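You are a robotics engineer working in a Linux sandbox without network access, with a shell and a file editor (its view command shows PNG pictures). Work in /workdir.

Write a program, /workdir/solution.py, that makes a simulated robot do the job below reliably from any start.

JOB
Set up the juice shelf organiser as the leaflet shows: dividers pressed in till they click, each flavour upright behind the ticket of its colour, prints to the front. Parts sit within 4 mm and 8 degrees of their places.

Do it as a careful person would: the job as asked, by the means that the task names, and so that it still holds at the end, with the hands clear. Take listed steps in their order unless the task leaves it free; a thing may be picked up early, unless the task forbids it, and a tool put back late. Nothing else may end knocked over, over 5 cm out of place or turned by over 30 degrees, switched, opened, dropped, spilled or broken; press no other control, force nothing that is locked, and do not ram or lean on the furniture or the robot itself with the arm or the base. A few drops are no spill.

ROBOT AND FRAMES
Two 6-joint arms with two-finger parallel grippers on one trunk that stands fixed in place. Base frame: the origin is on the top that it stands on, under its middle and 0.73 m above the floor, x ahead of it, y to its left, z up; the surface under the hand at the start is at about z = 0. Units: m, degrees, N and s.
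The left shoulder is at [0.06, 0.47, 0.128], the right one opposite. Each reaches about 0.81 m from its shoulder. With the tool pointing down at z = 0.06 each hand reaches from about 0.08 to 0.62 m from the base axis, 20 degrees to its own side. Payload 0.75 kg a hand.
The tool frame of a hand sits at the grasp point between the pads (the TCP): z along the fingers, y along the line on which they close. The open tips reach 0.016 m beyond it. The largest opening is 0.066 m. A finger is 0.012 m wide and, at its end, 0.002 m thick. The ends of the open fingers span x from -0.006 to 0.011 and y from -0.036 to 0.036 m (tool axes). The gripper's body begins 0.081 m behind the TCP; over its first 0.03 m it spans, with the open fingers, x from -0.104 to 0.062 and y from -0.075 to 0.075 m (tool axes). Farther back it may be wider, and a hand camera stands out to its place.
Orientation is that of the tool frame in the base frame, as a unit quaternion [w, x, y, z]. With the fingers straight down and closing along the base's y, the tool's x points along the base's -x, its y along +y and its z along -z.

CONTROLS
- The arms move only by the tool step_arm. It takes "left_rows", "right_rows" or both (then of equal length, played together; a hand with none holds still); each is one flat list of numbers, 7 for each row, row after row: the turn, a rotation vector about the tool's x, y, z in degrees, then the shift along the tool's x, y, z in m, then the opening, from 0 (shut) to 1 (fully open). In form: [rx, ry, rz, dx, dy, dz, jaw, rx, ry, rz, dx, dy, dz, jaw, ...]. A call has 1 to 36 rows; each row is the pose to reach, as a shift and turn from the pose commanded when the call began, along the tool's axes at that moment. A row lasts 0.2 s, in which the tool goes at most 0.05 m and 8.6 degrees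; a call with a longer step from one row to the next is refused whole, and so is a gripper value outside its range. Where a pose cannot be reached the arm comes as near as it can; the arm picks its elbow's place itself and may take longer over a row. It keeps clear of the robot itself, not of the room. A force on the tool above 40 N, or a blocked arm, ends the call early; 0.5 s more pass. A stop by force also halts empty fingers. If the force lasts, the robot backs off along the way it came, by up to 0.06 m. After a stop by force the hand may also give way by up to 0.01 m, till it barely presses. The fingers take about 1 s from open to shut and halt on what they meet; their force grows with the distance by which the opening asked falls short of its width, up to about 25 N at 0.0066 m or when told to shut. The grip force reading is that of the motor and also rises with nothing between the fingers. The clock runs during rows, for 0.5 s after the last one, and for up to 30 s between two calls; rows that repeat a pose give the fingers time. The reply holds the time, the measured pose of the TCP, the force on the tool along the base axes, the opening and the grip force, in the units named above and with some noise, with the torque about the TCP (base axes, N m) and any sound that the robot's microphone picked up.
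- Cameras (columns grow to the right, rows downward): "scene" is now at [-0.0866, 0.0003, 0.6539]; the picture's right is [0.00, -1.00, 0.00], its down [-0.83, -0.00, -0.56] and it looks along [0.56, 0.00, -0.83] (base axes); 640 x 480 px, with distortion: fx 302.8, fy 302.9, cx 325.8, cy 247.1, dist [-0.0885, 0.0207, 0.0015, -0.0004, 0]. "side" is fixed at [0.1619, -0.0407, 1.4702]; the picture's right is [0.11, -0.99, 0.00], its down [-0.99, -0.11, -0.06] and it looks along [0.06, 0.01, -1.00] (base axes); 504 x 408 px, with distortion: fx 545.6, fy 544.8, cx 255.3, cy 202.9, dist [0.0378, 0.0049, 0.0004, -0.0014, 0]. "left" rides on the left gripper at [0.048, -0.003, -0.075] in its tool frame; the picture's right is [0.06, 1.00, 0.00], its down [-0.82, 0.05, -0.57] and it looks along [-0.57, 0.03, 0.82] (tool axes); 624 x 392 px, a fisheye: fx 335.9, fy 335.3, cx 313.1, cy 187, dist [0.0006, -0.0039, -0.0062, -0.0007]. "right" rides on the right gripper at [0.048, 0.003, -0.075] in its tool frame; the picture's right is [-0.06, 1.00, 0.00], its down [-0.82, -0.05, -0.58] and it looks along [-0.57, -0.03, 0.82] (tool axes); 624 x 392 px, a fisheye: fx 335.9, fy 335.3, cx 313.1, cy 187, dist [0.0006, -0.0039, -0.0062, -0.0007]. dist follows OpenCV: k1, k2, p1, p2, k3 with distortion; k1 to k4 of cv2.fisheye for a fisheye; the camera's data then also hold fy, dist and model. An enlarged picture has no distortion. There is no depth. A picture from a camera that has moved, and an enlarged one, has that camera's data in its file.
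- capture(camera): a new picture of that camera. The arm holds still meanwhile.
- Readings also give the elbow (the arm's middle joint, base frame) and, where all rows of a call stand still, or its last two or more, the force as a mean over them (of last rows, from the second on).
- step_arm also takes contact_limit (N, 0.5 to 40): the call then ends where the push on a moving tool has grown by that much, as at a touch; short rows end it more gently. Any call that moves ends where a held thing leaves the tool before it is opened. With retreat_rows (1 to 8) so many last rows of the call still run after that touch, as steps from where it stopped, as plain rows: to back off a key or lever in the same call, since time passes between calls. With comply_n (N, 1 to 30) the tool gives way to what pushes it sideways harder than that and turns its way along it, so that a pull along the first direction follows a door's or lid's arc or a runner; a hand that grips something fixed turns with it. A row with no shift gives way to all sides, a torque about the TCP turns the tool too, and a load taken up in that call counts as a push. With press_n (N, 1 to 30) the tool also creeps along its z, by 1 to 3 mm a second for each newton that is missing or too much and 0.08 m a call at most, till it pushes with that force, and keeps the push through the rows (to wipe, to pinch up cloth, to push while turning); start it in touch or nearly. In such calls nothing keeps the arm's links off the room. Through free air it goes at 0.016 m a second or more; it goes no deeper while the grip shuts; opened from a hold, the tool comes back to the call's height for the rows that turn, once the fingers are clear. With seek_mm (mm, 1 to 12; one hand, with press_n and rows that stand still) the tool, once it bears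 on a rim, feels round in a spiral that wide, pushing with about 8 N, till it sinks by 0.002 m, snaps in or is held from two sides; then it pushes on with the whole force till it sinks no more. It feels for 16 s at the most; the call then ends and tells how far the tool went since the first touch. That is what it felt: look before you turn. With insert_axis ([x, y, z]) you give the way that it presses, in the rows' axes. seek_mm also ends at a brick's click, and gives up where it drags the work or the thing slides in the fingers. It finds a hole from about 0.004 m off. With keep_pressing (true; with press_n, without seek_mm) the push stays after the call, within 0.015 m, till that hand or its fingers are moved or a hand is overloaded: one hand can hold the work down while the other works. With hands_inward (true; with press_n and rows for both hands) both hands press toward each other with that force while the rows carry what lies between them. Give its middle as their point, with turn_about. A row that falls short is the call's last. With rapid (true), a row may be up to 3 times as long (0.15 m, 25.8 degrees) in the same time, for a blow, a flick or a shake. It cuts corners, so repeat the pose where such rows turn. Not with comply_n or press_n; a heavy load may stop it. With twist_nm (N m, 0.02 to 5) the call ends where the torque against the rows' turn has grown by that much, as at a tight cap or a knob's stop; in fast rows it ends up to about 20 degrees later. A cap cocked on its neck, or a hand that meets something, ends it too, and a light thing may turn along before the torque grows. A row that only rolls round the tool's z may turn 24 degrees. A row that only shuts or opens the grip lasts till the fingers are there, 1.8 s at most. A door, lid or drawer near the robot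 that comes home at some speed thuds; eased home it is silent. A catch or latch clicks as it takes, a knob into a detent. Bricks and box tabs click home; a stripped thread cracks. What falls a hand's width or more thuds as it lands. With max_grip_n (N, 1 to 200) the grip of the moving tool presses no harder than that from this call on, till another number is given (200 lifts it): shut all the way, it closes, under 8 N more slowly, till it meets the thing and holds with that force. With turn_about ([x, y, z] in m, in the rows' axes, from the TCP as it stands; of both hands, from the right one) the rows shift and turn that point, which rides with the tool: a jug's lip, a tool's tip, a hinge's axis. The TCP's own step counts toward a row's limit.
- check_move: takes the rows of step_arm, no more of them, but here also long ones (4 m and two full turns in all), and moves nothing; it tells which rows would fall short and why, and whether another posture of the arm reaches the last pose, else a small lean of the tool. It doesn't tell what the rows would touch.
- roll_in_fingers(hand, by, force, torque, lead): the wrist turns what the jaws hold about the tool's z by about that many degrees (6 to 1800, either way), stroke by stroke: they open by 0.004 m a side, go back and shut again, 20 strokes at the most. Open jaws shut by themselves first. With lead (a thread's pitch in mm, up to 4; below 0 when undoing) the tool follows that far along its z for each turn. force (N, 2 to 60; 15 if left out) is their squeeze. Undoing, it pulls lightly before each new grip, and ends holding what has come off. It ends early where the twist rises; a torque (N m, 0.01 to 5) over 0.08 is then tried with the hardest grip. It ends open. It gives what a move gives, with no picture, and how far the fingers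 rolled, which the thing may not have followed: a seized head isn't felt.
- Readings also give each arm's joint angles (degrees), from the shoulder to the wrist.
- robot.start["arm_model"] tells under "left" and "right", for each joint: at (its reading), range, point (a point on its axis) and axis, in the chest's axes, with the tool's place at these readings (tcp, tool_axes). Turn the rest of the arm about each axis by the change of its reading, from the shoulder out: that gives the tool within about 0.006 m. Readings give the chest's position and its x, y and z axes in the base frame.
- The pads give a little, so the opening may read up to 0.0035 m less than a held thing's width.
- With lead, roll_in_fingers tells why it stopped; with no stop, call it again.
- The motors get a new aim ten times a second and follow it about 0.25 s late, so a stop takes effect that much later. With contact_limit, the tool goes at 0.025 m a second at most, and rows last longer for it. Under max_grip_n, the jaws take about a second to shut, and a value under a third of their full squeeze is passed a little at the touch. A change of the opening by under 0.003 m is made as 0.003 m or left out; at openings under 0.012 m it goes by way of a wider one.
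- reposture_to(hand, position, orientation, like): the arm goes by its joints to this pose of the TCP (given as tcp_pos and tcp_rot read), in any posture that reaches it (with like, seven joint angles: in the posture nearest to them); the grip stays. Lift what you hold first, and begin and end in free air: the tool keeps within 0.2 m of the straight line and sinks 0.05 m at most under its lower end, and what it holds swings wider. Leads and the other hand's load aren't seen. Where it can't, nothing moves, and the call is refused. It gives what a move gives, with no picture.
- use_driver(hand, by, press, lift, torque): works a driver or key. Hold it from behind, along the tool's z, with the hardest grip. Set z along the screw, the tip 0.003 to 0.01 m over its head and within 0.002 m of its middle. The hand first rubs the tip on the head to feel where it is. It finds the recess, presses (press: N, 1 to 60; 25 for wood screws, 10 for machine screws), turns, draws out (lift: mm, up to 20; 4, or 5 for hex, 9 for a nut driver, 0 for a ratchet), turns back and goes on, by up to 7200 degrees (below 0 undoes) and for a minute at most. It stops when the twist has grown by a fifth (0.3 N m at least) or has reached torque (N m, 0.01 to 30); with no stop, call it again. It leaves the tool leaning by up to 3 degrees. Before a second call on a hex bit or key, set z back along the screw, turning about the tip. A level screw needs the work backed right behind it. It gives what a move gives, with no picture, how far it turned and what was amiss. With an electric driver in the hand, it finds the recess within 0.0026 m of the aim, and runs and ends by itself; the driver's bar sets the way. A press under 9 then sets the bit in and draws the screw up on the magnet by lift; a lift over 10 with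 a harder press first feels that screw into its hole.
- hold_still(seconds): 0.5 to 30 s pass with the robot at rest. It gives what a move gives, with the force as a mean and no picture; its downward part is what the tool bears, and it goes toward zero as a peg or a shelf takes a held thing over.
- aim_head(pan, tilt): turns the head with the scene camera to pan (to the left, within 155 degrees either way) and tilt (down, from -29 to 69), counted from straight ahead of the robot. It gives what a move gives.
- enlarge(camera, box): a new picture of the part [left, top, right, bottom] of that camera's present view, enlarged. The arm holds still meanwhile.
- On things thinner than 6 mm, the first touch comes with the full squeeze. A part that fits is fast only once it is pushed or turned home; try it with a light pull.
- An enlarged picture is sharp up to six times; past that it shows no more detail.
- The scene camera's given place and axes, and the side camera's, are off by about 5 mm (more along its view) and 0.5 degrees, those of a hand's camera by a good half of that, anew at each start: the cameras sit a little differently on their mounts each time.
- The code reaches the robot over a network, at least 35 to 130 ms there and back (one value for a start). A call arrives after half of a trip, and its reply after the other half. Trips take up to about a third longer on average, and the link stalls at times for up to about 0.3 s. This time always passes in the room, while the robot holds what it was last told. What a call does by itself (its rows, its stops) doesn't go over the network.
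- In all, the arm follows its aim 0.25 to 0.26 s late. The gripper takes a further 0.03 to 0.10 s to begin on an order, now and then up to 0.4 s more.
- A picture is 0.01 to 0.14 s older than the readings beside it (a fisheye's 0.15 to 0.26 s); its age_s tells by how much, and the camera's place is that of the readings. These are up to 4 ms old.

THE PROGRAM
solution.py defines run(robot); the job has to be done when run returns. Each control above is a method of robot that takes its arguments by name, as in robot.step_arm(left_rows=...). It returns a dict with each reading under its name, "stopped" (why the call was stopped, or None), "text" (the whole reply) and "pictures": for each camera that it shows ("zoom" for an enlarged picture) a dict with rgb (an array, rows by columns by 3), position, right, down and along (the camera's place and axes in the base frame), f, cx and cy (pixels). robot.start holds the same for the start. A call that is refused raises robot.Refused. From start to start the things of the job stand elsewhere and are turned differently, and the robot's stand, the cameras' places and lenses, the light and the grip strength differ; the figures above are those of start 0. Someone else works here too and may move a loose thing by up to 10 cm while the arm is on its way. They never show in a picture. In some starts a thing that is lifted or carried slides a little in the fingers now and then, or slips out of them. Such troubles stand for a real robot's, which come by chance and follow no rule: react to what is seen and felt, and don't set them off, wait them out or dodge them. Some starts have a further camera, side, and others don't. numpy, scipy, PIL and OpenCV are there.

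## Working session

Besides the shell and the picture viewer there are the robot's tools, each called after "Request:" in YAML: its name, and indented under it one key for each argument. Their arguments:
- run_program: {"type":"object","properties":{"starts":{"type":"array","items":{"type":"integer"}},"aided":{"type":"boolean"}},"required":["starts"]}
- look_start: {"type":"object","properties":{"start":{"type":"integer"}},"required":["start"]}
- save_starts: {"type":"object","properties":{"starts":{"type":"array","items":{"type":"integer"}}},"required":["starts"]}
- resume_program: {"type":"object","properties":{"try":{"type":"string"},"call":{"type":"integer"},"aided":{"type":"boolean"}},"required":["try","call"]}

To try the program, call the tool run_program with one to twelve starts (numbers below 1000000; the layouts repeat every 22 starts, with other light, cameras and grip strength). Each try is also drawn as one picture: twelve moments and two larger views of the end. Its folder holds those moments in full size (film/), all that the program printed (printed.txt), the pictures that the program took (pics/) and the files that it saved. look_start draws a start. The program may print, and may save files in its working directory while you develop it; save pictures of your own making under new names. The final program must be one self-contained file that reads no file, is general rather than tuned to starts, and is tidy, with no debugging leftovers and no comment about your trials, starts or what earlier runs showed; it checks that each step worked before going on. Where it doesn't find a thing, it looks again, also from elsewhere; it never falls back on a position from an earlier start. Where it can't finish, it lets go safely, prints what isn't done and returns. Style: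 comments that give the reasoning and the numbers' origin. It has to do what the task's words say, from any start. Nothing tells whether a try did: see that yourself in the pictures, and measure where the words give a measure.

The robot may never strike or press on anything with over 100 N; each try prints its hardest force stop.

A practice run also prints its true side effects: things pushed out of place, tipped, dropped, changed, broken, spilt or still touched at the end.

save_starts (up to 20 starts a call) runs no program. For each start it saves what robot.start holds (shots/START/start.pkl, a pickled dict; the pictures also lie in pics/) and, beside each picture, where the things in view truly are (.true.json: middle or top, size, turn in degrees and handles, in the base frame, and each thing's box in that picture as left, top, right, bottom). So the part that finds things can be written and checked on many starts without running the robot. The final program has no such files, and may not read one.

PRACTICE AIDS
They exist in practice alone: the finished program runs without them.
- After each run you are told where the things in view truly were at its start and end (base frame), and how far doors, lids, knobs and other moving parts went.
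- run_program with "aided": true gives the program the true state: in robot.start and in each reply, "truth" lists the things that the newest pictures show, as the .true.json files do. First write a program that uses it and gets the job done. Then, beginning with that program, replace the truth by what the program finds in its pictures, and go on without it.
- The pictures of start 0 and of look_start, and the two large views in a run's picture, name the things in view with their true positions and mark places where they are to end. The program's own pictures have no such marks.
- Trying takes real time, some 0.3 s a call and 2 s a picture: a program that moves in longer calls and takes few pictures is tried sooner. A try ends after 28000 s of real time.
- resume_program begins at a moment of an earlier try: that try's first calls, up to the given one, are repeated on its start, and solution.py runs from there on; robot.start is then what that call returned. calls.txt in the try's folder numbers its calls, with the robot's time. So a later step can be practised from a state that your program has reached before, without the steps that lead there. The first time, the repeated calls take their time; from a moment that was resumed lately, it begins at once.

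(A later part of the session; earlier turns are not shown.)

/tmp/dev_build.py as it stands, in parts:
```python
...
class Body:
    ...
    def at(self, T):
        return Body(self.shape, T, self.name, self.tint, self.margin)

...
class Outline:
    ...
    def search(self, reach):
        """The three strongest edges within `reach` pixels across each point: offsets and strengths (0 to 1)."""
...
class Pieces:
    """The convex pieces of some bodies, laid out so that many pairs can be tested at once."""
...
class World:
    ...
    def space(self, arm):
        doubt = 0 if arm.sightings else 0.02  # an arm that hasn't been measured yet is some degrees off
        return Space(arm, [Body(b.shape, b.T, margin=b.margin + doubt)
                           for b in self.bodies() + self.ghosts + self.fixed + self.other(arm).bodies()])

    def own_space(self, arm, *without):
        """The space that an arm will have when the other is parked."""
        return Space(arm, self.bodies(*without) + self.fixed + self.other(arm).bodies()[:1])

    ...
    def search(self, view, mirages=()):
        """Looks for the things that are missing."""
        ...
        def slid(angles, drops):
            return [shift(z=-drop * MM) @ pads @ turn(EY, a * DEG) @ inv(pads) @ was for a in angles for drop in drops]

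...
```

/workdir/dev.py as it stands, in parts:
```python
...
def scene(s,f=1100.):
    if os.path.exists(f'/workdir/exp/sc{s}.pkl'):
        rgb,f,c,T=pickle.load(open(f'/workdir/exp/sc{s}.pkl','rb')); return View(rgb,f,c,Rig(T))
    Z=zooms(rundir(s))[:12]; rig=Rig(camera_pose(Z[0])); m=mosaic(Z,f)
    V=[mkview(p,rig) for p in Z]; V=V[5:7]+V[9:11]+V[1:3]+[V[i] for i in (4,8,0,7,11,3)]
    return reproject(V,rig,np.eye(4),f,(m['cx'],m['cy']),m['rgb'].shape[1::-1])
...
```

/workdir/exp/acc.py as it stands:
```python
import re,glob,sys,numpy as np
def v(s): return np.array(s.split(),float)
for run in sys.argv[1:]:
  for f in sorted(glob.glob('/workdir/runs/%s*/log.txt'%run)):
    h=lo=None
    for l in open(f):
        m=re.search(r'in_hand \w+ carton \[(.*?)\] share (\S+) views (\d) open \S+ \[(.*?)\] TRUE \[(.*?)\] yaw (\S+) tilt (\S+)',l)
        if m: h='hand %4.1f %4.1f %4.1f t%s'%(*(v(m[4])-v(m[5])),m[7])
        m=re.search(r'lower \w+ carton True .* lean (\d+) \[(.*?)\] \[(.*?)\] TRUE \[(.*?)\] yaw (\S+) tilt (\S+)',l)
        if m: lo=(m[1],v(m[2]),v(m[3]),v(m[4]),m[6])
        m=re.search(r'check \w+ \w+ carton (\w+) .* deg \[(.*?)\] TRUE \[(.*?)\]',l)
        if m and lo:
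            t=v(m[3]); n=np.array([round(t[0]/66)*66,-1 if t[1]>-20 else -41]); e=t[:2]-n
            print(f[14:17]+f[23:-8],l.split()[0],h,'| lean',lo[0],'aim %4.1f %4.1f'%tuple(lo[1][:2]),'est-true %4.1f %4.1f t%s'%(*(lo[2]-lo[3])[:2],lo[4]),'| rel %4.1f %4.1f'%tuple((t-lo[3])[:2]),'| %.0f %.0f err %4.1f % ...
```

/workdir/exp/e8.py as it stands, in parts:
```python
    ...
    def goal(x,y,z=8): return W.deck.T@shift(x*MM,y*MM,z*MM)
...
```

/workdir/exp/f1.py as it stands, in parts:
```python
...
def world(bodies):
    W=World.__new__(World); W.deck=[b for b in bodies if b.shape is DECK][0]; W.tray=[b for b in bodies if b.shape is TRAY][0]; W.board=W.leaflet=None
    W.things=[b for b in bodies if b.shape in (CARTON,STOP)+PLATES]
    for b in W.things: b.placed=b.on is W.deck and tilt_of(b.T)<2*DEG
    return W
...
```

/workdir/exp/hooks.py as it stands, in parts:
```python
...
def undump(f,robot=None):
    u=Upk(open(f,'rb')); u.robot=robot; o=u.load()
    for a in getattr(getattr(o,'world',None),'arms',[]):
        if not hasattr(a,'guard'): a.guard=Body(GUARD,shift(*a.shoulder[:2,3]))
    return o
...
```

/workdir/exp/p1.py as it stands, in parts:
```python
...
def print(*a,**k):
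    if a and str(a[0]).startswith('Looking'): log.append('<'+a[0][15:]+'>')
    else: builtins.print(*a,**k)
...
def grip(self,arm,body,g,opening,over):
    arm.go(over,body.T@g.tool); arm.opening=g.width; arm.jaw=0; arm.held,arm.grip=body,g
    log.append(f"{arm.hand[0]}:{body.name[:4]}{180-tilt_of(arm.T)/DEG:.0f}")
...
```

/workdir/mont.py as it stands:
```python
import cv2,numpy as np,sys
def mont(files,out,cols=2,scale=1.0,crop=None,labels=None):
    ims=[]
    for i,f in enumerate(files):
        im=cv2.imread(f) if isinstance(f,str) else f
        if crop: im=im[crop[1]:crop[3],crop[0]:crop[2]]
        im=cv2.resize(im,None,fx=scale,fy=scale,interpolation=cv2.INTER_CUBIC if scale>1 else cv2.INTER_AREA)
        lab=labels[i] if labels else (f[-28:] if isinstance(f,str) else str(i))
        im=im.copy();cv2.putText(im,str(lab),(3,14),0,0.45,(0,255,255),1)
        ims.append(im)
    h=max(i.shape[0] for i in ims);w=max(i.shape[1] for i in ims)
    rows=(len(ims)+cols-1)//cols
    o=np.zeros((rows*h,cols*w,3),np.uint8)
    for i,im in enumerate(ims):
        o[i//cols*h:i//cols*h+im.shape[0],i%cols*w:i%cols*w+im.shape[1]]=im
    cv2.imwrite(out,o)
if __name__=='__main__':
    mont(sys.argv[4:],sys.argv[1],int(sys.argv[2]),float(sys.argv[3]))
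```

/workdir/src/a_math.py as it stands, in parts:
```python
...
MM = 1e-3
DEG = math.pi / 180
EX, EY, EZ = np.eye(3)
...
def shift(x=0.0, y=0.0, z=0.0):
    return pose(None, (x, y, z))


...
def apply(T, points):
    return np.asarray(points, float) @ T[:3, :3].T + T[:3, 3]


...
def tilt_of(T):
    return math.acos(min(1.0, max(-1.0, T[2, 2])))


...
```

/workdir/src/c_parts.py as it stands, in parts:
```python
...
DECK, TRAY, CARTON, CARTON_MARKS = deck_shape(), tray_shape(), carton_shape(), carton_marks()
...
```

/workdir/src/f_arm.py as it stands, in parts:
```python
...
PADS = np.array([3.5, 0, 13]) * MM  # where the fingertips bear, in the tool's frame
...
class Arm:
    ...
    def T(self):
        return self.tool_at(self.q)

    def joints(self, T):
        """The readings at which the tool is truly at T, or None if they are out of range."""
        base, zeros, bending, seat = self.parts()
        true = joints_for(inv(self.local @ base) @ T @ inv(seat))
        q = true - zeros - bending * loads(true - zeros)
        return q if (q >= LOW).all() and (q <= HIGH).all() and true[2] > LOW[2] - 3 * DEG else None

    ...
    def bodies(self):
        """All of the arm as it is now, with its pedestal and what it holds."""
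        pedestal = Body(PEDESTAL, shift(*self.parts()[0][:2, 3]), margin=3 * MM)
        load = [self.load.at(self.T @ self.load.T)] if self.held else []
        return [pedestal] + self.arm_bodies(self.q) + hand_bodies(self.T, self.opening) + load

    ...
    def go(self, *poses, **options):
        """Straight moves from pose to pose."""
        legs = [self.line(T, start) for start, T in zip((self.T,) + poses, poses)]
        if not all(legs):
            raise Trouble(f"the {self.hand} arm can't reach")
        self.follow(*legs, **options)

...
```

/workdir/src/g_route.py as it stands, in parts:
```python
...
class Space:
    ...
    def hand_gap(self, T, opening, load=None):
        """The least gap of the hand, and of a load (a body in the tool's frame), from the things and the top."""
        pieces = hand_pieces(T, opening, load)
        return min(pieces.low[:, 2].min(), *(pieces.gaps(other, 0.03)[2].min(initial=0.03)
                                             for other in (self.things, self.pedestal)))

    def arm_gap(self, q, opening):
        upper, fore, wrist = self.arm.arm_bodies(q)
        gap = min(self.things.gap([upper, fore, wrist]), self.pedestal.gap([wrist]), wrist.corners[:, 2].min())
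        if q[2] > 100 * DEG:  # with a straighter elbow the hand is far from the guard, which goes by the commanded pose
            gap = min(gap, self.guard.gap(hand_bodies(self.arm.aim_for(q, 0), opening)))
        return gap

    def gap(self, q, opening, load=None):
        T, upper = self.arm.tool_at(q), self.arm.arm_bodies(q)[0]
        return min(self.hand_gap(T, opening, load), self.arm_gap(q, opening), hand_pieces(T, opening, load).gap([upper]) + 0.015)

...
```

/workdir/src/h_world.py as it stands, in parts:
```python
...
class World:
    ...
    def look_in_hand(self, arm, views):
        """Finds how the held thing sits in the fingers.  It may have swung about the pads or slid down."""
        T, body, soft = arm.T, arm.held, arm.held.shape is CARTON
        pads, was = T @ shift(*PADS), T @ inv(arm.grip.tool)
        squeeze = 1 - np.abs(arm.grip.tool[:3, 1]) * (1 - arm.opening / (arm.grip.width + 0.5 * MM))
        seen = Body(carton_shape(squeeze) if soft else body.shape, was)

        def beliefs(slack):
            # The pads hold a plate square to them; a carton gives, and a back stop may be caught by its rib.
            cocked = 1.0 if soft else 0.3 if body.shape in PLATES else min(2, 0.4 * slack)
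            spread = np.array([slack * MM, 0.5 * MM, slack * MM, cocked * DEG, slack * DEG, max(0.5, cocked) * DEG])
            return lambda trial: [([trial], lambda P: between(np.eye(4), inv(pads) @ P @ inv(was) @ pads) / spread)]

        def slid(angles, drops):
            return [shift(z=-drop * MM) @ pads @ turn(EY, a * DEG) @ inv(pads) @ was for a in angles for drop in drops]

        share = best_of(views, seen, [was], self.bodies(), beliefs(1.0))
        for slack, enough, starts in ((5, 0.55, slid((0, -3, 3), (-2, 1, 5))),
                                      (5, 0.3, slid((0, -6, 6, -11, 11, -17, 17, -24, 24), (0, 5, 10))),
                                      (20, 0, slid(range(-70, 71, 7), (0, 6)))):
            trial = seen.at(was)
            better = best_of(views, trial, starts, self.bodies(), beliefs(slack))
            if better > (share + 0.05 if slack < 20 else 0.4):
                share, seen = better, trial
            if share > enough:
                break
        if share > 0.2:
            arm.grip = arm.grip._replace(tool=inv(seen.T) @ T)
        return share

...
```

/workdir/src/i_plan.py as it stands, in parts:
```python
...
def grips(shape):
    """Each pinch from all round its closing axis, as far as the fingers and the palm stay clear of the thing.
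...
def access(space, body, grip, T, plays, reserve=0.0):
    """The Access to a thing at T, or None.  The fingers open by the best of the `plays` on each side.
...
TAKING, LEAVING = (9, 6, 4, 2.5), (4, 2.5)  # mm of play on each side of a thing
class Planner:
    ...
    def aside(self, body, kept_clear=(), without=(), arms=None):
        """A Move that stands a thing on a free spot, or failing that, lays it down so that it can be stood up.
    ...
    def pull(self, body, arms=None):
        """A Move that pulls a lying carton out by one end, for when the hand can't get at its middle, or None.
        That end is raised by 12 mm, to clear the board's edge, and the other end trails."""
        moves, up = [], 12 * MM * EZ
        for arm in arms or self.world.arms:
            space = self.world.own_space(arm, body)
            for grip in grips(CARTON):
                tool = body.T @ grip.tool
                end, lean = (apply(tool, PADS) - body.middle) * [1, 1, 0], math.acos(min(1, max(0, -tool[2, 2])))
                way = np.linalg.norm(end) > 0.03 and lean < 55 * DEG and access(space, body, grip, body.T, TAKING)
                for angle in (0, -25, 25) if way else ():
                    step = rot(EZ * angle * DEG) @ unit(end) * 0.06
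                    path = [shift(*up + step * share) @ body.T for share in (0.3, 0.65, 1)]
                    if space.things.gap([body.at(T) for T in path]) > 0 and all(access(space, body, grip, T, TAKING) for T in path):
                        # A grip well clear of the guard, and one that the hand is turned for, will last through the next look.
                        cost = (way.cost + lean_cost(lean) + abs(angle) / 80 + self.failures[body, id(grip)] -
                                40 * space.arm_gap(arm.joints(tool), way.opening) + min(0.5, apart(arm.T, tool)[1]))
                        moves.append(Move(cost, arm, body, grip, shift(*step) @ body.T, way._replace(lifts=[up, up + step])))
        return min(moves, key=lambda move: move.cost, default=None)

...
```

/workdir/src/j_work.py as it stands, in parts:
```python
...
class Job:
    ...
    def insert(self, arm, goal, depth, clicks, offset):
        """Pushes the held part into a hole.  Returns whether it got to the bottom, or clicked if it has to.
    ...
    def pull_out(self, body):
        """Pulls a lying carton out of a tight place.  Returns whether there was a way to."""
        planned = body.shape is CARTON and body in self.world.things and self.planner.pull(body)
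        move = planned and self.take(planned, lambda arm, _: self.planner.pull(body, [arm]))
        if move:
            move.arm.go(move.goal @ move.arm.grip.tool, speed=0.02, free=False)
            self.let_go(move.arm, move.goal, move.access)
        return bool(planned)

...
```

Request:
run_program:
  starts: [67,48,49,51]
  aided: true

```text
start 67: the program ran to its end; ended at 1375 s after 699 calls; force stops 0; side effects: none; picture: runs/037_start67/film.png
truly, at the start (base frame, m): lane deck middle [0.32, 0.041, 0.008], turned -61.0 degrees; back stop middle [0.471, 0.161, 0.014], turned 8.0 degrees; back stop middle [0.344, 0.498, 0.036], turned 119.0 degrees; back stop middle [0.327, 0.419, 0.044], turned 66.0 degrees; guava shelf ticket middle [0.266, 0.272, 0.031], turned -88.0 degrees; litchi shelf ticket middle [0.261, 0.422, 0.031], turned -88.0 degrees; orange shelf ticket middle [0.263, 0.347, 0.031], turned -88.0 degrees; guava drink carton middle [0.14, -0.096, 0.024], turned -26.0 degrees; litchi drink carton middle [0.31, -0.376, 0.068], turned -68.0 degrees; orange drink carton middle [0.135, -0.342, 0.024], turned -16.0 degrees; guava drink carton middle [0.42, -0.4, 0.068], turned 52.0 degrees; litchi drink carton middle [0.501, -0.381, 0.068], turned -35.0 degrees; orange drink carton middle [0.361, -0.221, 0.068], turned -91.0 degrees; lane divider middle [0.43, 0.457, 0.034], turned -88.0 degrees; lane divider middle [0.431, 0.421, 0.034], turned -88.0 degrees; lane divider middle [0.432, 0.385, 0.034], turned -88.0 degrees
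truly, at the end (base frame, m): lane deck middle [0.223, 0.033, 0.008], turned -5.0 degrees; back stop middle [0.292, 0.062, 0.042], turned -5.0 degrees; back stop middle [0.227, 0.069, 0.042], turned -6.0 degrees; back stop middle [0.161, 0.075, 0.042], turned -5.0 degrees; guava shelf ticket middle [0.152, -0.026, 0.027], turned -5.0 degrees; litchi shelf ticket middle [0.217, -0.033, 0.027], turned -5.0 degrees; orange shelf ticket middle [0.283, -0.038, 0.027], turned -5.0 degrees; guava drink carton middle [0.154, -0.004, 0.076], turned -5.0 degrees; litchi drink carton middle [0.223, 0.035, 0.076], turned -6.0 degrees; orange drink carton middle [0.135, -0.342, 0.024], turned -16.0 degrees; guava drink carton middle [0.157, 0.04, 0.076], turned -5.0 degrees; litchi drink carton middle [0.22, -0.008, 0.076], turned -5.0 degrees; orange drink carton middle [0.288, 0.027, 0.076], turned -5.0 degrees; lane divider middle [0.322, 0.024, 0.03], turned -5.0 degrees; lane divider middle [0.256, 0.03, 0.03], turned -5.0 degrees; lane divider middle [0.191, 0.036, 0.03], turned 174.0 degrees
Looking again: no way to take the front orange carton
Looking again: no way to take the front orange carton
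Looking again: no way to take the front orange carton
Looking again: no way to take the front orange carton
Looking again: no way to take the front orange carton
Looking again: no way to take the front orange carton
Looking again: no way to take the front orange carton
Looking again: no way to take the front orange carton
Looking again: no way to take the front orange carton
Not done: front orange carton
calls 699 robot 1338 s wall 1848 s mem 689 MB

start 48: the program ran to its end; ended at 1301 s after 597 calls; force stops 0; side effects: none; picture: runs/037_start48/film.png
truly, at the start (base frame, m): lane deck middle [0.27, 0.01, 0.008], turned -38.0 degrees; back stop middle [0.489, 0.314, 0.036], turned -90.0 degrees; back stop middle [0.27, 0.429, 0.044], turned 145.0 degrees; back stop middle [0.368, 0.125, 0.014], turned 3.0 degrees; guava shelf ticket middle [0.215, 0.23, 0.031], turned -90.0 degrees; litchi shelf ticket middle [0.215, 0.38, 0.031], turned -90.0 degrees; orange shelf ticket middle [0.215, 0.305, 0.031], turned -90.0 degrees; guava drink carton middle [0.065, -0.197, 0.06], turned 112.0 degrees; litchi drink carton middle [0.095, -0.268, 0.019], turned 68.0 degrees; orange drink carton middle [0.253, -0.392, 0.068], turned 177.0 degrees; guava drink carton middle [0.296, -0.237, 0.068], turned -60.0 degrees; litchi drink carton middle [0.417, -0.308, 0.068], turned -34.0 degrees; orange drink carton middle [0.46, -0.114, 0.024], turned -102.0 degrees; lane divider middle [0.385, 0.41, 0.034], turned -90.0 degrees; lane divider middle [0.385, 0.374, 0.034], turned -90.0 degrees; lane divider middle [0.385, 0.338, 0.034], turned -90.0 degrees
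truly, at the end (base frame, m): lane deck middle [0.214, -0.007, 0.008], turned -172.0 degrees; back stop middle [0.285, -0.032, 0.042], turned -171.0 degrees; back stop middle [0.219, -0.041, 0.042], turned -171.0 degrees; back stop middle [0.155, -0.051, 0.042], turned -172.0 degrees; guava shelf ticket middle [0.27, 0.068, 0.027], turned -172.0 degrees; litchi shelf ticket middle [0.204, 0.058, 0.027], turned -172.0 degrees; orange shelf ticket middle [0.14, 0.049, 0.027], turned -172.0 degrees; guava drink carton middle [0.28, 0.005, 0.076], turned -171.0 degrees; litchi drink carton middle [0.209, 0.032, 0.076], turned -172.0 degrees; orange drink carton middle [0.15, -0.018, 0.076], turned -172.0 degrees; guava drink carton middle [0.273, 0.043, 0.076], turned -171.0 degrees; litchi drink carton middle [0.215, -0.006, 0.076], turned -171.0 degrees; orange drink carton middle [0.143, 0.024, 0.076], turned -172.0 degrees; lane divider middle [0.117, -0.021, 0.03], turned -172.0 degrees; lane divider middle [0.182, -0.012, 0.03], turned -172.0 degrees; lane divider middle [0.247, -0.002, 0.03], turned -172.0 degrees
The organiser is set up.
calls 597 robot 1300 s wall 1709 s mem 689 MB

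start 49: the program ran to its end; ended at 1174 s after 560 calls; force stops 0; side effects: none; picture: runs/037_start49/film.png
truly, at the start (base frame, m): lane deck middle [0.403, -0.099, 0.008], turned -101.0 degrees; back stop middle [0.323, 0.264, 0.044], turned 165.0 degrees; back stop middle [0.383, 0.108, 0.036], turned -166.0 degrees; back stop middle [0.504, 0.22, 0.045], turned 26.0 degrees; guava shelf ticket middle [0.261, 0.201, 0.031], turned -91.0 degrees; litchi shelf ticket middle [0.265, 0.351, 0.031], turned -91.0 degrees; orange shelf ticket middle [0.263, 0.276, 0.031], turned -91.0 degrees; guava drink carton middle [0.4, -0.397, 0.032], turned 113.0 degrees; litchi drink carton middle [0.075, -0.275, 0.06], turned 23.0 degrees; orange drink carton middle [0.265, -0.286, 0.068], turned 51.0 degrees; guava drink carton middle [0.442, -0.303, 0.068], turned -59.0 degrees; litchi drink carton middle [0.411, -0.548, 0.024], turned 46.0 degrees; orange drink carton middle [0.355, -0.367, 0.068], turned 175.0 degrees; lane divider middle [0.435, 0.376, 0.034], turned -91.0 degrees; lane divider middle [0.434, 0.34, 0.034], turned -91.0 degrees; lane divider middle [0.434, 0.304, 0.034], turned -91.0 degrees
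truly, at the end (base frame, m): lane deck middle [0.223, -0.009, 0.008], turned -174.0 degrees; back stop middle [0.161, -0.051, 0.042], turned -174.0 degrees; back stop middle [0.227, -0.044, 0.042], turned -174.0 degrees; back stop middle [0.292, -0.038, 0.042], turned -174.0 degrees; guava shelf ticket middle [0.282, 0.063, 0.027], turned -174.0 degrees; litchi shelf ticket middle [0.216, 0.058, 0.027], turned -174.0 degrees; orange shelf ticket middle [0.151, 0.05, 0.027], turned -175.0 degrees; guava drink carton middle [0.284, 0.039, 0.076], turned -175.0 degrees; litchi drink carton middle [0.222, -0.007, 0.076], turned -174.0 degrees; orange drink carton middle [0.152, 0.025, 0.076], turned -174.0 degrees; guava drink carton middle [0.29, -0.002, 0.076], turned -174.0 degrees; litchi drink carton middle [0.22, 0.031, 0.076], turned -174.0 degrees; orange drink carton middle [0.157, -0.015, 0.076], turned -174.0 degrees; lane divider middle [0.124, -0.019, 0.03], turned -174.0 degrees; lane divider middle [0.19, -0.012, 0.03], turned -174.0 degrees; lane divider middle [0.256, -0.006, 0.03], turned 6.0 degrees
The organiser is set up.
calls 560 robot 1173 s wall 2003 s mem 661 MB

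start 51: the program ran to its end; ended at 1397 s after 658 calls; force stops 0; side effects: none; picture: runs/037_start51/film.png
truly, at the start (base frame, m): lane deck middle [0.383, 0.0, 0.008], turned 172.0 degrees; back stop middle [0.459, 0.55, 0.014], turned 174.0 degrees; back stop middle [0.505, 0.215, 0.036], turned 82.0 degrees; back stop middle [0.539, 0.5, 0.036], turned -88.0 degrees; guava shelf ticket middle [0.265, 0.28, 0.031], turned -90.0 degrees; litchi shelf ticket middle [0.265, 0.43, 0.031], turned -90.0 degrees; orange shelf ticket middle [0.265, 0.355, 0.031], turned -90.0 degrees; guava drink carton middle [0.134, -0.296, 0.06], turned 65.0 degrees; litchi drink carton middle [0.162, -0.178, 0.06], turned -9.0 degrees; orange drink carton middle [0.256, -0.171, 0.068], turned 99.0 degrees; guava drink carton middle [0.55, -0.481, 0.021], turned -142.0 degrees; litchi drink carton middle [0.39, -0.069, 0.035], turned 10.0 degrees; orange drink carton middle [0.37, -0.325, 0.068], turned -15.0 degrees; lane divider middle [0.435, 0.46, 0.034], turned -90.0 degrees; lane divider middle [0.435, 0.424, 0.034], turned -90.0 degrees; lane divider middle [0.435, 0.388, 0.034], turned -90.0 degrees
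truly, at the end (base frame, m): lane deck middle [0.223, -0.005, 0.008], turned 176.0 degrees; back stop middle [0.155, -0.035, 0.042], turned 176.0 degrees; back stop middle [0.286, -0.044, 0.042], turned 176.0 degrees; back stop middle [0.221, -0.039, 0.042], turned 176.0 degrees; guava shelf ticket middle [0.294, 0.057, 0.027], turned 176.0 degrees; litchi shelf ticket middle [0.228, 0.061, 0.027], turned 176.0 degrees; orange shelf ticket middle [0.162, 0.066, 0.027], turned 176.0 degrees; guava drink carton middle [0.291, -0.008, 0.076], turned 176.0 degrees; litchi drink carton middle [0.228, 0.038, 0.076], turned 176.0 degrees; orange drink carton middle [0.159, -0.001, 0.076], turned 176.0 degrees; guava drink carton middle [0.294, 0.034, 0.076], turned 176.0 degrees; litchi drink carton middle [0.223, -0.004, 0.076], turned 176.0 degrees; orange drink carton middle [0.159, 0.041, 0.076], turned 177.0 degrees; lane divider middle [0.125, 0.002, 0.03], turned 176.0 degrees; lane divider middle [0.19, -0.002, 0.03], turned 176.0 degrees; lane divider middle [0.256, -0.007, 0.03], turned 176.0 degrees
The organiser is set up.
calls 658 robot 1397 s wall 1875 s mem 668 MB
```

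```bash
cd /workdir; python3 exp/acc.py 037 | awk '{print $1,$(NF-1),$NF}' | tr '\n' ';'; echo; ./lg 037_start67 540 620 | cut -c1-170 | grep -v " f \| look " | tail -22; ls runs/037_start67/snap | sed 's/.pkl//' | sort -n | tail -14 | tr '\n' ' '
```

```text
03748 2.0 T;03748 1.1 T;03748 3.2 T;03748 0.7 T;03748 1.8 T;03748 0.4 T;03749 1.7 T;03749 1.4 T;03749 0.3 T;03749 0.5 T;03749 1.5 T;03749 1.1 T;03751 2.2 T;03751 0.1 T;03751 4.4 F;03751 2.4 T;03751 3.6 T;03751 3.0 T;03751 1.2 T;03767 2.2 T;03767 3.0 T;03767 1.0 T;03767 2.0 T;03767 0.6 T;
542 1196  check front guava carton True 2.2 mm 1.2 deg [-65.8 -43.2 75.8] TRUE [-65.5 -42.9 76.0] yaw 0 tilt 0
544 1203  look_at litchi carton [-3.1 -0.8 0.1 -0.3 1.4 0] share 0.62
545 1203 grip right litchi carton [492.7 -379.4 67.9] at [0.0 0 99.0] w 46 lean 0 open 64
551 1217  gripped 45.4 [0.7 -1.5 0.3 0.2 -0.2 -0.1]
555 1227  in_hand litchi carton [0.0 0 0 0 0 0] share 0.19 views 2 open 45.4 [-2.2 -60.1 129.3] TRUE [-2.7 -61.5 111.0] yaw -1 tilt 1
558 1232  in_hand litchi carton [0.0 0 0 0 0 0] share 0.18 views 2 open 45.4 [0 -61.2 130.3] TRUE [-0.6 -62.3 112.0] yaw 0 tilt 1
560 1243  in_hand litchi carton [-0.5 10.0 -17.5 7.3 0.4 1.0] share 0.36 views 1 open 45.4 [244.6 -330.2 75.5] TRUE [244.3 -337.0 75.0] yaw 
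566 1256  lower litchi carton True [430.0 -320.0 7.5] lean 7 [2.0 0 0.1 -0.2 -0.4 0.4] [246.8 -332.5 67.6] TRUE [246.3 -336.8 70.0] yaw 4 ti
570 1262  look_at litchi carton [-1.5 -8.3 1.5 0.7 0.1 -0.7] share 0.75
571 1262 grip right litchi carton [429.8 -328.8 69.0] at [0.0 0 99.0] w 46 lean 1 open 64
577 1276  gripped 45.1 [-0.5 -0.5 -1.5 0 -0.2 0]
581 1286  in_hand litchi carton [0.7 -2.7 -2.5 -1.0 -0.3 0.1] share 0.59 views 2 open 45.1 [-0.1 -62.3 126.3] TRUE [0.4 -62.2 128.0] yaw 0 t
596 1316  lower litchi carton True [213.4 -7.6 16.0] lean 1 [0.3 0.8 0.9 0 -0.1 0.2] [-0.2 -41.8 76.9] TRUE [0.6 -41.1 78.0] yaw 0 tilt 0
600 1320  sight 0.50 2
600 1320  check front litchi carton True 2.4 mm 1.1 deg [-1.1 -40.1 75.9] TRUE [0.6 -41.1 76.0] yaw 0 tilt 0
602 1331  look_at orange carton [-3.7 0.8 3.7 0.3 -0.4 0.1] share 0.82
602 1331 PULL orange carton True
602 1331 PULL orange carton False
602 1331 PRINT Looking again: no way to take the front orange carton
615 1338 survey missing []
615 1338 PULL orange carton False
615 1338 PRINT Looking again: no way to take the front orange carton
478 501 542 568 600 602 615 627 639 651 663 675 687 699 
```

```bash
cd /workdir; cat > exp/s12.py <<'E'
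from dev import *
for n in (600,602):
    J=undump(f'/workdir/runs/037_start67/snap/{n}.pkl',None); W=J.world; P=J.planner
    b=[b for b in W.things if b.shape is CARTON and tilt_of(b.T)>20*DEG][0]; arm=W.arms[1]
    print(b.middle/MM,b.T[:3,2],b.T[2,:3],'local',arm.local[:3,3]/MM,'shoulder',arm.errors[6:9]/MM,arm.errors[:6]/DEG)
    sp=W.own_space(arm,b)
    for g in grips(CARTON):
        tool=b.T@g.tool; end=(apply(tool,PADS)-b.middle)*[1,1,0]; lean=math.acos(min(1,max(0,-tool[2,2])))
        if end[0]>.03 and lean<72*DEG:
            q=arm.joints(tool)
            if q is None: continue
            if sp.hand_gap(tool,g.width)<-.005: continue
            qb=[arm.joints(tool@shift(z=-k)) for k in (.015,.045)]+[arm.joints(shift(z=k)@tool) for k in (.014,.04)]
            print(round(g.width/MM),round(lean/DEG),'x',np.round(tool[:3,0],1),'hand',round(sp.hand_gap(tool,g.width)/MM),'arm',round(sp.arm_gap(q,.055)/MM),round(sp.arm_gap(q,.042)/MM),[None if k is None else round(sp.arm_gap(k,.055)/MM) for k in qb],bool(access(sp,b,g,b.T,TAKING)))
E
./py exp/s12.py
```

```text
[ 129.65 -341.29   23.98] [-0.96  0.28  0.02] [ 1.   -0.01  0.02] local [ 0.01 -0.01 -1.62] shoulder [-7.44  1.89 -1.55] [-0.5  -0.28  0.37  1.04 -0.11 -3.06]
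37 29 x [-0.8  0.2 -0.5] hand 5 arm -28 -28 [-23, -8, -20, -3] False
37 19 x [-0.9  0.3 -0.3] hand 10 arm -17 -17 [-10, 4, -8, 7] False
37 9 x [-0.9  0.3 -0.1] hand 19 arm -8 -7 [-4, 11, -3, 12] False
37 1 x [-1.   0.3  0. ] hand 20 arm -3 1 [2, 17, 1, 14] False
37 11 x [-0.9  0.3  0.2] hand 19 arm 2 8 [7, 22, 5, 16] False
37 21 x [-0.9  0.3  0.4] hand 18 arm 7 13 [12, 21, 9, 13] True
37 31 x [-0.8  0.2  0.5] hand 18 arm 12 18 [16, 25, 13, 13] True
37 41 x [-0.7  0.2  0.7] hand 17 arm 17 23 [22, 30, 16, 17] True
37 51 x [-0.6  0.2  0.8] hand -2 arm 22 28 [29, 30, 21, 22] False
37 29 x [ 0.8 -0.2  0.5] hand 0 arm -33 -33 [-23, -11, -24, -8] False
37 19 x [ 0.9 -0.3  0.3] hand 5 arm -24 -24 [-17, 0, -15, 1] False
37 9 x [ 0.9 -0.3  0.1] hand 14 arm -13 -13 [-7, 9, -6, 9] False
37 1 x [ 1.  -0.3 -0. ] hand 20 arm -6 -3 [-1, 15, -2, 12] False
37 11 x [ 0.9 -0.3 -0.2] hand 19 arm -1 5 [3, 20, 1, 14] False
37 21 x [ 0.9 -0.3 -0.4] hand 18 arm 4 10 [8, 21, 5, 16] True
37 31 x [ 0.8 -0.2 -0.5] hand 18 arm 9 15 [13, 21, 9, 11] True
37 41 x [ 0.7 -0.2 -0.7] hand 17 arm 14 20 [18, 30, 13, 15] True
37 51 x [ 0.6 -0.2 -0.8] hand 17 arm 20 25 [23, 30, 17, 19] True
37 61 x [ 0.5 -0.1 -0.9] hand 8 arm 23 29 [30, 30, 21, 23] True
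[ 126.1  -339.76   19.94] [-0.96  0.28  0.02] [ 1.   -0.01  0.02] local [0. 0. 0.] shoulder [-7.44  1.89 -1.55] [-0.5  -0.28  0.37  1.04 -0.11 -3.06]
37 29 x [-0.8  0.2 -0.5] hand 2 arm -33 -33 [-25, -12, -24, -8] False
37 19 x [-0.9  0.3 -0.3] hand 9 arm -21 -21 [-15, -1, -13, 3] False
37 9 x [-0.9  0.3 -0.2] hand 15 arm -11 -11 [-7, 8, -7, 8] False
37 1 x [-1.   0.3  0. ] hand 16 arm -6 -3 [-1, 13, -2, 11] False
37 11 x [-0.9  0.3  0.2] hand 15 arm -1 5 [4, 19, 2, 13] False
37 21 x [-0.9  0.3  0.4] hand 15 arm 5 10 [9, 18, 6, 10] True
37 31 x [-0.8  0.2  0.5] hand 14 arm 10 16 [14, 23, 10, 11] True
37 41 x [-0.7  0.2  0.7] hand 14 arm 15 21 [19, 30, 14, 15] True
37 29 x [ 0.8 -0.2  0.5] hand -4 arm -35 -35 [-25, -15, -26, -10] False
37 19 x [ 0.9 -0.3  0.3] hand 5 arm -28 -28 [-21, -4, -20, -4] False
37 9 x [ 0.9 -0.3  0.2] hand 12 arm -17 -17 [-11, 5, -10, 5] False
37 1 x [ 1.  -0.3 -0. ] hand 16 arm -8 -7 [-4, 11, -5, 8] False
37 11 x [ 0.9 -0.3 -0.2] hand 15 arm -3 2 [0, 16, -1, 11] False
37 21 x [ 0.9 -0.3 -0.4] hand 14 arm 2 8 [5, 18, 3, 13] False
37 31 x [ 0.8 -0.2 -0.5] hand 14 arm 7 13 [11, 18, 7, 8] True
37 41 x [ 0.7 -0.2 -0.7] hand 14 arm 13 18 [16, 27, 11, 13] True
37 51 x [ 0.6 -0.2 -0.8] hand 13 arm 17 23 [22, 30, 15, 17] True
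37 61 x [ 0.5 -0.1 -0.9] hand 4 arm 22 27 [28, 30, 20, 18] True
```

```bash
cd /workdir; cat > exp/e45.py <<'E'
import sys; sys.path.insert(0,'/workdir/exp'); from ed import *
sub('i_plan',"""        moves, up = [], 12 * MM * EZ
""","""        moves, up, others = [], 12 * MM * EZ, Pieces(self.world.bodies(body, self.world.board) + self.world.fixed)
""")
sub('i_plan',"if space.things.gap([body.at(T) for T in path]) > 0 and","if others.gap([body.at(T) for T in path]) > 0 and")
sub('j_work',"""            move.arm.go(move.goal @ move.arm.grip.tool, speed=0.02, free=False)
""","""            move.arm.go(shift(z=4 * MM) @ move.goal @ move.arm.grip.tool, speed=0.02, free=False)  # the board may be under it
""")
E
python3 exp/e45.py; cat > exp/s13.py <<'E'
from dev import *
for n in (600,602,615):
    J=undump(f'/workdir/runs/037_start67/snap/{n}.pkl',None); W=J.world; P=J.planner
    b=[b for b in W.things if b.shape is CARTON and tilt_of(b.T)>20*DEG][0]
    m=P.pull(b); print(m and (m.cost,m.goal[:3,3]-b.T[:3,3]))
    if m: b.T=m.goal; m=P.aside(b,[W.deck]); print(m and m.cost)
E
./py exp/s13.py; cat exp/acc.py; grep -h " check .*carton" runs/02[589]*/log.txt runs/03*/log.txt | grep TRUE | python3 -c "
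import sys,re,numpy as np
R=[]
for l in sys.stdin:
    m=re.search(r'check (back|front) .* (True|False) (\S+) mm \S+ deg \[(\S+) (\S+) \S+\] TRUE \[(\S+) (\S+) (\S+)\]',l)
    if m:
        e=np.array([float(m[4]),float(m[5])]); t=np.array([float(m[6]),float(m[7])]); g=np.array([round(t[0]/66)*66,-1 if m[1]=='back' else -41])
        R.append((m[2]=='True',m[1]=='back',float(m[3]),np.linalg.norm(t-g),*(e-t),*(t-g)))
R=np.array(R,float); print(len(R),'rejected',(R[:,0]==0).sum()); A=R[R[:,0]==1]
print('true err pct',np.percentile(A[:,3],[50,75,90,95,99,100]).round(1)); print('est-true mean',R[:,4:6].mean(0).round(2),'sd',R[:,4:6].std(0).round(2))
for b in (1,0): print('back' if b else 'front',A[A[:,1]==b][:,6:8].mean(0).round(2),A[A[:,1]==b][:,6:8].std(0).round(2))
print('reported',np.percentile(R[:,2],[25,50,75,90]))
for th in (2.2,2.4,2.6,2.9): print(th,'rej %.2f'%(R[:,2]>=th).mean(),np.sort(R[R[:,2]<th,3])[-5:].round(1))
"
```

```text
(np.float64(0.3045222324709411), array([ 0.06, -0.02,  0.  ]))
2.510677773265183
(np.float64(-0.09529583589038844), array([ 0.06, -0.02,  0.  ]))
2.4788712778846214
(np.float64(0.42606633237922736), array([ 0.06, -0.02,  0.  ]))
2.468362611715604
import re,glob,sys,numpy as np
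def v(s): return np.array(s.split(),float)
for run in sys.argv[1:]:
  for f in sorted(glob.glob('/workdir/runs/%s*/log.txt'%run)):
    h=lo=None
    for l in open(f):
        m=re.search(r'in_hand \w+ carton \[(.*?)\] share (\S+) views (\d) open \S+ \[(.*?)\] TRUE \[(.*?)\] yaw (\S+) tilt (\S+)',l)
        if m: h='hand %4.1f %4.1f %4.1f t%s'%(*(v(m[4])-v(m[5])),m[7])
        m=re.search(r'lower \w+ carton True .* lean (\d+) \[(.*?)\] \[(.*?)\] TRUE \[(.*?)\] yaw (\S+) tilt (\S+)',l)
        if m: lo=(m[1],v(m[2]),v(m[3]),v(m[4]),m[6])
        m=re.search(r'check \w+ \w+ carton (\w+) .* deg \[(.*?)\] TRUE \[(.*?)\]',l)
        if m and lo:
            t=v(m[3]); n=np.array([round(t[0]/66)*66,-1 if t[1]>-20 else -41]); e=t[:2]-n
            print(f[14:17]+f[23:-8],l.split()[0],h,'| lean',lo[0],'aim %4.1f %4.1f'%tuple(lo[1][:2]),'est-true %4.1f %4.1f t%s'%(*(lo[2]-lo[3])[:2],lo[4]),'| rel %4.1f %4.1f'%tuple((t-lo[3])[:2]),'| %.0f %.0f err %4.1f %4.1f = %.1f'%(*n,*e,np.hypot(*e)),m[1][0]); lo=None
134 rejected 12
true err pct [1.5 2.2 2.7 3.  3.5 3.6]
est-true mean [0.23 0.2 ] sd [0.69 0.73]
back [-0.16  0.22] [1.18 1.29]
front [-0.15 -0.78] [1.12 1.16]
reported [1.4   1.8   2.275 2.8  ]
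2.2 rej 0.29 [3.  3.  3.3 3.4 3.6]
2.4 rej 0.22 [3.  3.3 3.4 3.6 3.6]
2.6 rej 0.17 [3.  3.3 3.4 3.6 3.6]
2.9 rej 0.10 [3.2 3.3 3.4 3.6 3.6]
```

```bash
cd /workdir; python3 - <<'E'
import sys; sys.path.insert(0,'/workdir/exp'); from ed import *
sub('h_world',"slid((0, -6, 6, -11, 11, -17, 17, -24, 24), (0, 5, 10))","slid((0, -6, 6, -11, 11, -17, 17, -24, 24), (0, 5, 10, 16))")
E
./mk 7000
```

```text
(no output)
```

Request:
run_program:
  starts: [89,52,55,56]
  aided: true

```text
start 89: the program ran to its end; ended at 1511 s after 673 calls; force stops 0; side effects: none; picture: runs/038_start89/film.png
truly, at the start (base frame, m): lane deck middle [0.32, 0.041, 0.008], turned -61.0 degrees; back stop middle [0.471, 0.161, 0.014], turned 8.0 degrees; back stop middle [0.344, 0.497, 0.036], turned 119.0 degrees; back stop middle [0.327, 0.419, 0.044], turned 66.0 degrees; guava shelf ticket middle [0.266, 0.272, 0.031], turned -88.0 degrees; litchi shelf ticket middle [0.261, 0.422, 0.031], turned -88.0 degrees; orange shelf ticket middle [0.264, 0.347, 0.031], turned -88.0 degrees; guava drink carton middle [0.14, -0.096, 0.024], turned -26.0 degrees; litchi drink carton middle [0.31, -0.376, 0.068], turned -68.0 degrees; orange drink carton middle [0.135, -0.342, 0.024], turned -16.0 degrees; guava drink carton middle [0.42, -0.4, 0.068], turned 52.0 degrees; litchi drink carton middle [0.501, -0.381, 0.068], turned -36.0 degrees; orange drink carton middle [0.361, -0.221, 0.068], turned -91.0 degrees; lane divider middle [0.43, 0.457, 0.034], turned -88.0 degrees; lane divider middle [0.431, 0.421, 0.034], turned -88.0 degrees; lane divider middle [0.433, 0.385, 0.034], turned -88.0 degrees
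truly, at the end (base frame, m): lane deck middle [0.238, 0.036, 0.008], turned 179.0 degrees; back stop middle [0.172, 0.001, 0.042], turned 180.0 degrees; back stop middle [0.238, 0.001, 0.042], turned 180.0 degrees; back stop middle [0.304, 0.0, 0.042], turned 180.0 degrees; guava shelf ticket middle [0.305, 0.101, 0.027], turned 179.0 degrees; litchi shelf ticket middle [0.239, 0.102, 0.027], turned 179.0 degrees; orange shelf ticket middle [0.173, 0.102, 0.027], turned 179.0 degrees; guava drink carton middle [0.305, 0.078, 0.076], turned 179.0 degrees; litchi drink carton middle [0.239, 0.035, 0.076], turned 180.0 degrees; orange drink carton middle [0.172, 0.077, 0.076], turned 179.0 degrees; guava drink carton middle [0.304, 0.034, 0.076], turned 178.0 degrees; litchi drink carton middle [0.239, 0.077, 0.076], turned 179.0 degrees; orange drink carton middle [0.171, 0.036, 0.076], turned 178.0 degrees; lane divider middle [0.139, 0.037, 0.03], turned 179.0 degrees; lane divider middle [0.205, 0.036, 0.03], turned 179.0 degrees; lane divider middle [0.271, 0.036, 0.03], turned 180.0 degrees
The organiser is set up.
calls 673 robot 1510 s wall 1992 s mem 690 MB

start 52: the program ran to its end; ended at 1481 s after 660 calls; force stops 0; side effects: none; picture: runs/038_start52/film.png
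truly, at the start (base frame, m): lane deck middle [0.272, 0.015, 0.008], turned 69.0 degrees; back stop middle [0.333, 0.206, 0.036], turned -147.0 degrees; back stop middle [0.466, 0.319, 0.042], turned -94.0 degrees; back stop middle [0.41, 0.501, 0.036], turned -60.0 degrees; guava shelf ticket middle [0.265, 0.28, 0.031], turned -90.0 degrees; litchi shelf ticket middle [0.265, 0.43, 0.031], turned -90.0 degrees; orange shelf ticket middle [0.265, 0.355, 0.031], turned -90.0 degrees; guava drink carton middle [0.144, -0.249, 0.019], turned 119.0 degrees; litchi drink carton middle [0.294, -0.393, 0.068], turned 83.0 degrees; orange drink carton middle [0.129, -0.325, 0.024], turned -3.0 degrees; guava drink carton middle [0.5, -0.294, 0.068], turned -92.0 degrees; litchi drink carton middle [0.349, -0.274, 0.068], turned -66.0 degrees; orange drink carton middle [0.402, -0.178, 0.068], turned -122.0 degrees; lane divider middle [0.435, 0.46, 0.034], turned -90.0 degrees; lane divider middle [0.435, 0.424, 0.034], turned -90.0 degrees; lane divider middle [0.435, 0.388, 0.034], turned -90.0 degrees
truly, at the end (base frame, m): lane deck middle [0.22, 0.007, 0.008], turned 169.0 degrees; back stop middle [0.148, -0.014, 0.042], turned 169.0 degrees; back stop middle [0.278, -0.04, 0.042], turned 169.0 degrees; back stop middle [0.213, -0.027, 0.042], turned 169.0 degrees; guava shelf ticket middle [0.297, 0.059, 0.027], turned 169.0 degrees; litchi shelf ticket middle [0.233, 0.072, 0.027], turned 169.0 degrees; orange shelf ticket middle [0.167, 0.085, 0.027], turned 169.0 degrees; guava drink carton middle [0.295, 0.035, 0.076], turned 168.0 degrees; litchi drink carton middle [0.22, 0.007, 0.076], turned 168.0 degrees; orange drink carton middle [0.162, 0.061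, 0.076], turned 169.0 degrees; guava drink carton middle [0.284, -0.004, 0.076], turned 170.0 degrees; litchi drink carton middle [0.228, 0.048, 0.076], turned 169.0 degrees; orange drink carton middle [0.156, 0.021, 0.076], turned 169.0 degrees; lane divider middle [0.187, 0.014, 0.03], turned 169.0 degrees; lane divider middle [0.252, 0.001, 0.03], turned 169.0 degrees; lane divider middle [0.317, -0.012, 0.03], turned 169.0 degrees
The organiser is set up.
calls 660 robot 1479 s wall 2025 s mem 720 MB

start 55: the program ran to its end; ended at 1598 s after 773 calls; force stops 0; side effects: none; picture: runs/038_start55/film.png
truly, at the start (base frame, m): lane deck middle [0.287, -0.06, 0.008], turned 84.0 degrees; back stop middle [0.372, 0.258, 0.045], turned 32.0 degrees; back stop middle [0.495, 0.201, 0.018], turned 118.0 degrees; back stop middle [0.274, 0.258, 0.045], turned -51.0 degrees; guava shelf ticket middle [0.215, 0.23, 0.031], turned -90.0 degrees; litchi shelf ticket middle [0.215, 0.38, 0.031], turned -90.0 degrees; orange shelf ticket middle [0.215, 0.305, 0.031], turned -90.0 degrees; guava drink carton middle [0.107, -0.24, 0.06], turned 10.0 degrees; litchi drink carton middle [0.209, -0.379, 0.068], turned 3.0 degrees; orange drink carton middle [0.255, -0.315, 0.068], turned 43.0 degrees; guava drink carton middle [0.297, -0.554, 0.028], turned 92.0 degrees; litchi drink carton middle [0.425, -0.233, 0.068], turned 117.0 degrees; orange drink carton middle [0.422, -0.347, 0.068], turned -151.0 degrees; lane divider middle [0.385, 0.41, 0.034], turned -90.0 degrees; lane divider middle [0.385, 0.374, 0.034], turned -90.0 degrees; lane divider middle [0.385, 0.338, 0.034], turned -90.0 degrees
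truly, at the end (base frame, m): lane deck middle [0.234, -0.011, 0.008], turned 167.0 degrees; back stop middle [0.227, -0.045, 0.042], turned 167.0 degrees; back stop middle [0.162, -0.031, 0.042], turned 167.0 degrees; back stop middle [0.29, -0.06, 0.042], turned 167.0 degrees; guava shelf ticket middle [0.313, 0.039, 0.027], turned 167.0 degrees; litchi shelf ticket middle [0.249, 0.053, 0.027], turned 167.0 degrees; orange shelf ticket middle [0.184, 0.068, 0.027], turned 167.0 degrees; guava drink carton middle [0.298, -0.023, 0.076], turned 167.0 degrees; litchi drink carton middle [0.233, -0.011, 0.076], turned 168.0 degrees; orange drink carton middle [0.255, -0.315, 0.068], turned 43.0 degrees; guava drink carton middle [0.269, -0.544, 0.025], turned 167.0 degrees; litchi drink carton middle [0.425, -0.233, 0.068], turned 117.0 degrees; orange drink carton middle [0.17, 0.002, 0.076], turned 167.0 degrees; lane divider middle [0.137, 0.01, 0.03], turned 167.0 degrees; lane divider middle [0.202, -0.004, 0.03], turned 167.0 degrees; lane divider middle [0.266, -0.018, 0.03], turned 167.0 degrees
Looking again: the back stop didn't stay
Looking again: the fingers missed the guava carton
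Looking again: the guava carton isn't where it was
Looking again: the fingers missed the guava carton
Looking again: the fingers missed the guava carton
Looking again: the fingers missed the guava carton
Looking again: the fingers missed the guava carton
Looking again: the fingers missed the guava carton
Looking again: the fingers missed the guava carton
Looking again: the fingers missed the guava carton
Not done: front guava carton, front litchi carton, front orange carton
calls 773 robot 1598 s wall 7019 s mem 659 MB

start 56: the program ran to its end; ended at 1533 s after 696 calls; force stops 0; side effects: none; picture: runs/038_start56/film.png
truly, at the start (base frame, m): lane deck middle [0.343, 0.044, 0.008], turned -80.0 degrees; back stop middle [0.574, 0.324, 0.014], turned 69.0 degrees; back stop middle [0.327, 0.332, 0.044], turned -76.0 degrees; back stop middle [0.344, 0.27, 0.046], turned -90.0 degrees; guava shelf ticket middle [0.265, 0.28, 0.031], turned -90.0 degrees; litchi shelf ticket middle [0.265, 0.43, 0.031], turned -90.0 degrees; orange shelf ticket middle [0.265, 0.355, 0.031], turned -90.0 degrees; guava drink carton middle [0.295, -0.451, 0.019], turned -178.0 degrees; litchi drink carton middle [0.13, -0.293, 0.06], turned -134.0 degrees; orange drink carton middle [0.165, -0.173, 0.06], turned 60.0 degrees; guava drink carton middle [0.52, -0.296, 0.068], turned 71.0 degrees; litchi drink carton middle [0.324, -0.289, 0.068], turned 171.0 degrees; orange drink carton middle [0.361, -0.364, 0.068], turned -172.0 degrees; lane divider middle [0.435, 0.46, 0.034], turned -90.0 degrees; lane divider middle [0.435, 0.424, 0.034], turned -90.0 degrees; lane divider middle [0.435, 0.388, 0.034], turned -90.0 degrees
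truly, at the end (base frame, m): lane deck middle [0.23, 0.01, 0.008], turned 180.0 degrees; back stop middle [0.163, -0.025, 0.042], turned 179.0 degrees; back stop middle [0.23, -0.026, 0.042], turned 180.0 degrees; back stop middle [0.296, -0.026, 0.042], turned 179.0 degrees; guava shelf ticket middle [0.297, 0.077, 0.027], turned 180.0 degrees; litchi shelf ticket middle [0.23, 0.076, 0.027], turned 180.0 degrees; orange shelf ticket middle [0.164, 0.076, 0.027], turned 180.0 degrees; guava drink carton middle [0.296, 0.01, 0.076], turned 180.0 degrees; litchi drink carton middle [0.231, 0.051, 0.076], turned 180.0 degrees; orange drink carton middle [0.164, 0.01, 0.076], turned 179.0 degrees; guava drink carton middle [0.296, 0.05, 0.076], turned 179.0 degrees; litchi drink carton middle [0.228, 0.008, 0.076], turned 180.0 degrees; orange drink carton middle [0.162, 0.052, 0.076], turned 179.0 degrees; lane divider middle [0.131, 0.01, 0.03], turned 180.0 degrees; lane divider middle [0.197, 0.01, 0.03], turned 180.0 degrees; lane divider middle [0.263, 0.01, 0.03], turned 180.0 degrees
Looking again: stopped in row 9 (left hand): the held thing left the tool; the commanded pose is now the measured one
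Looking again: stopped in row 7 (right hand): the held thing left the tool; the commanded pose is now the measured one
The organiser is set up.
calls 696 robot 1531 s wall 2419 s mem 668 MB
```

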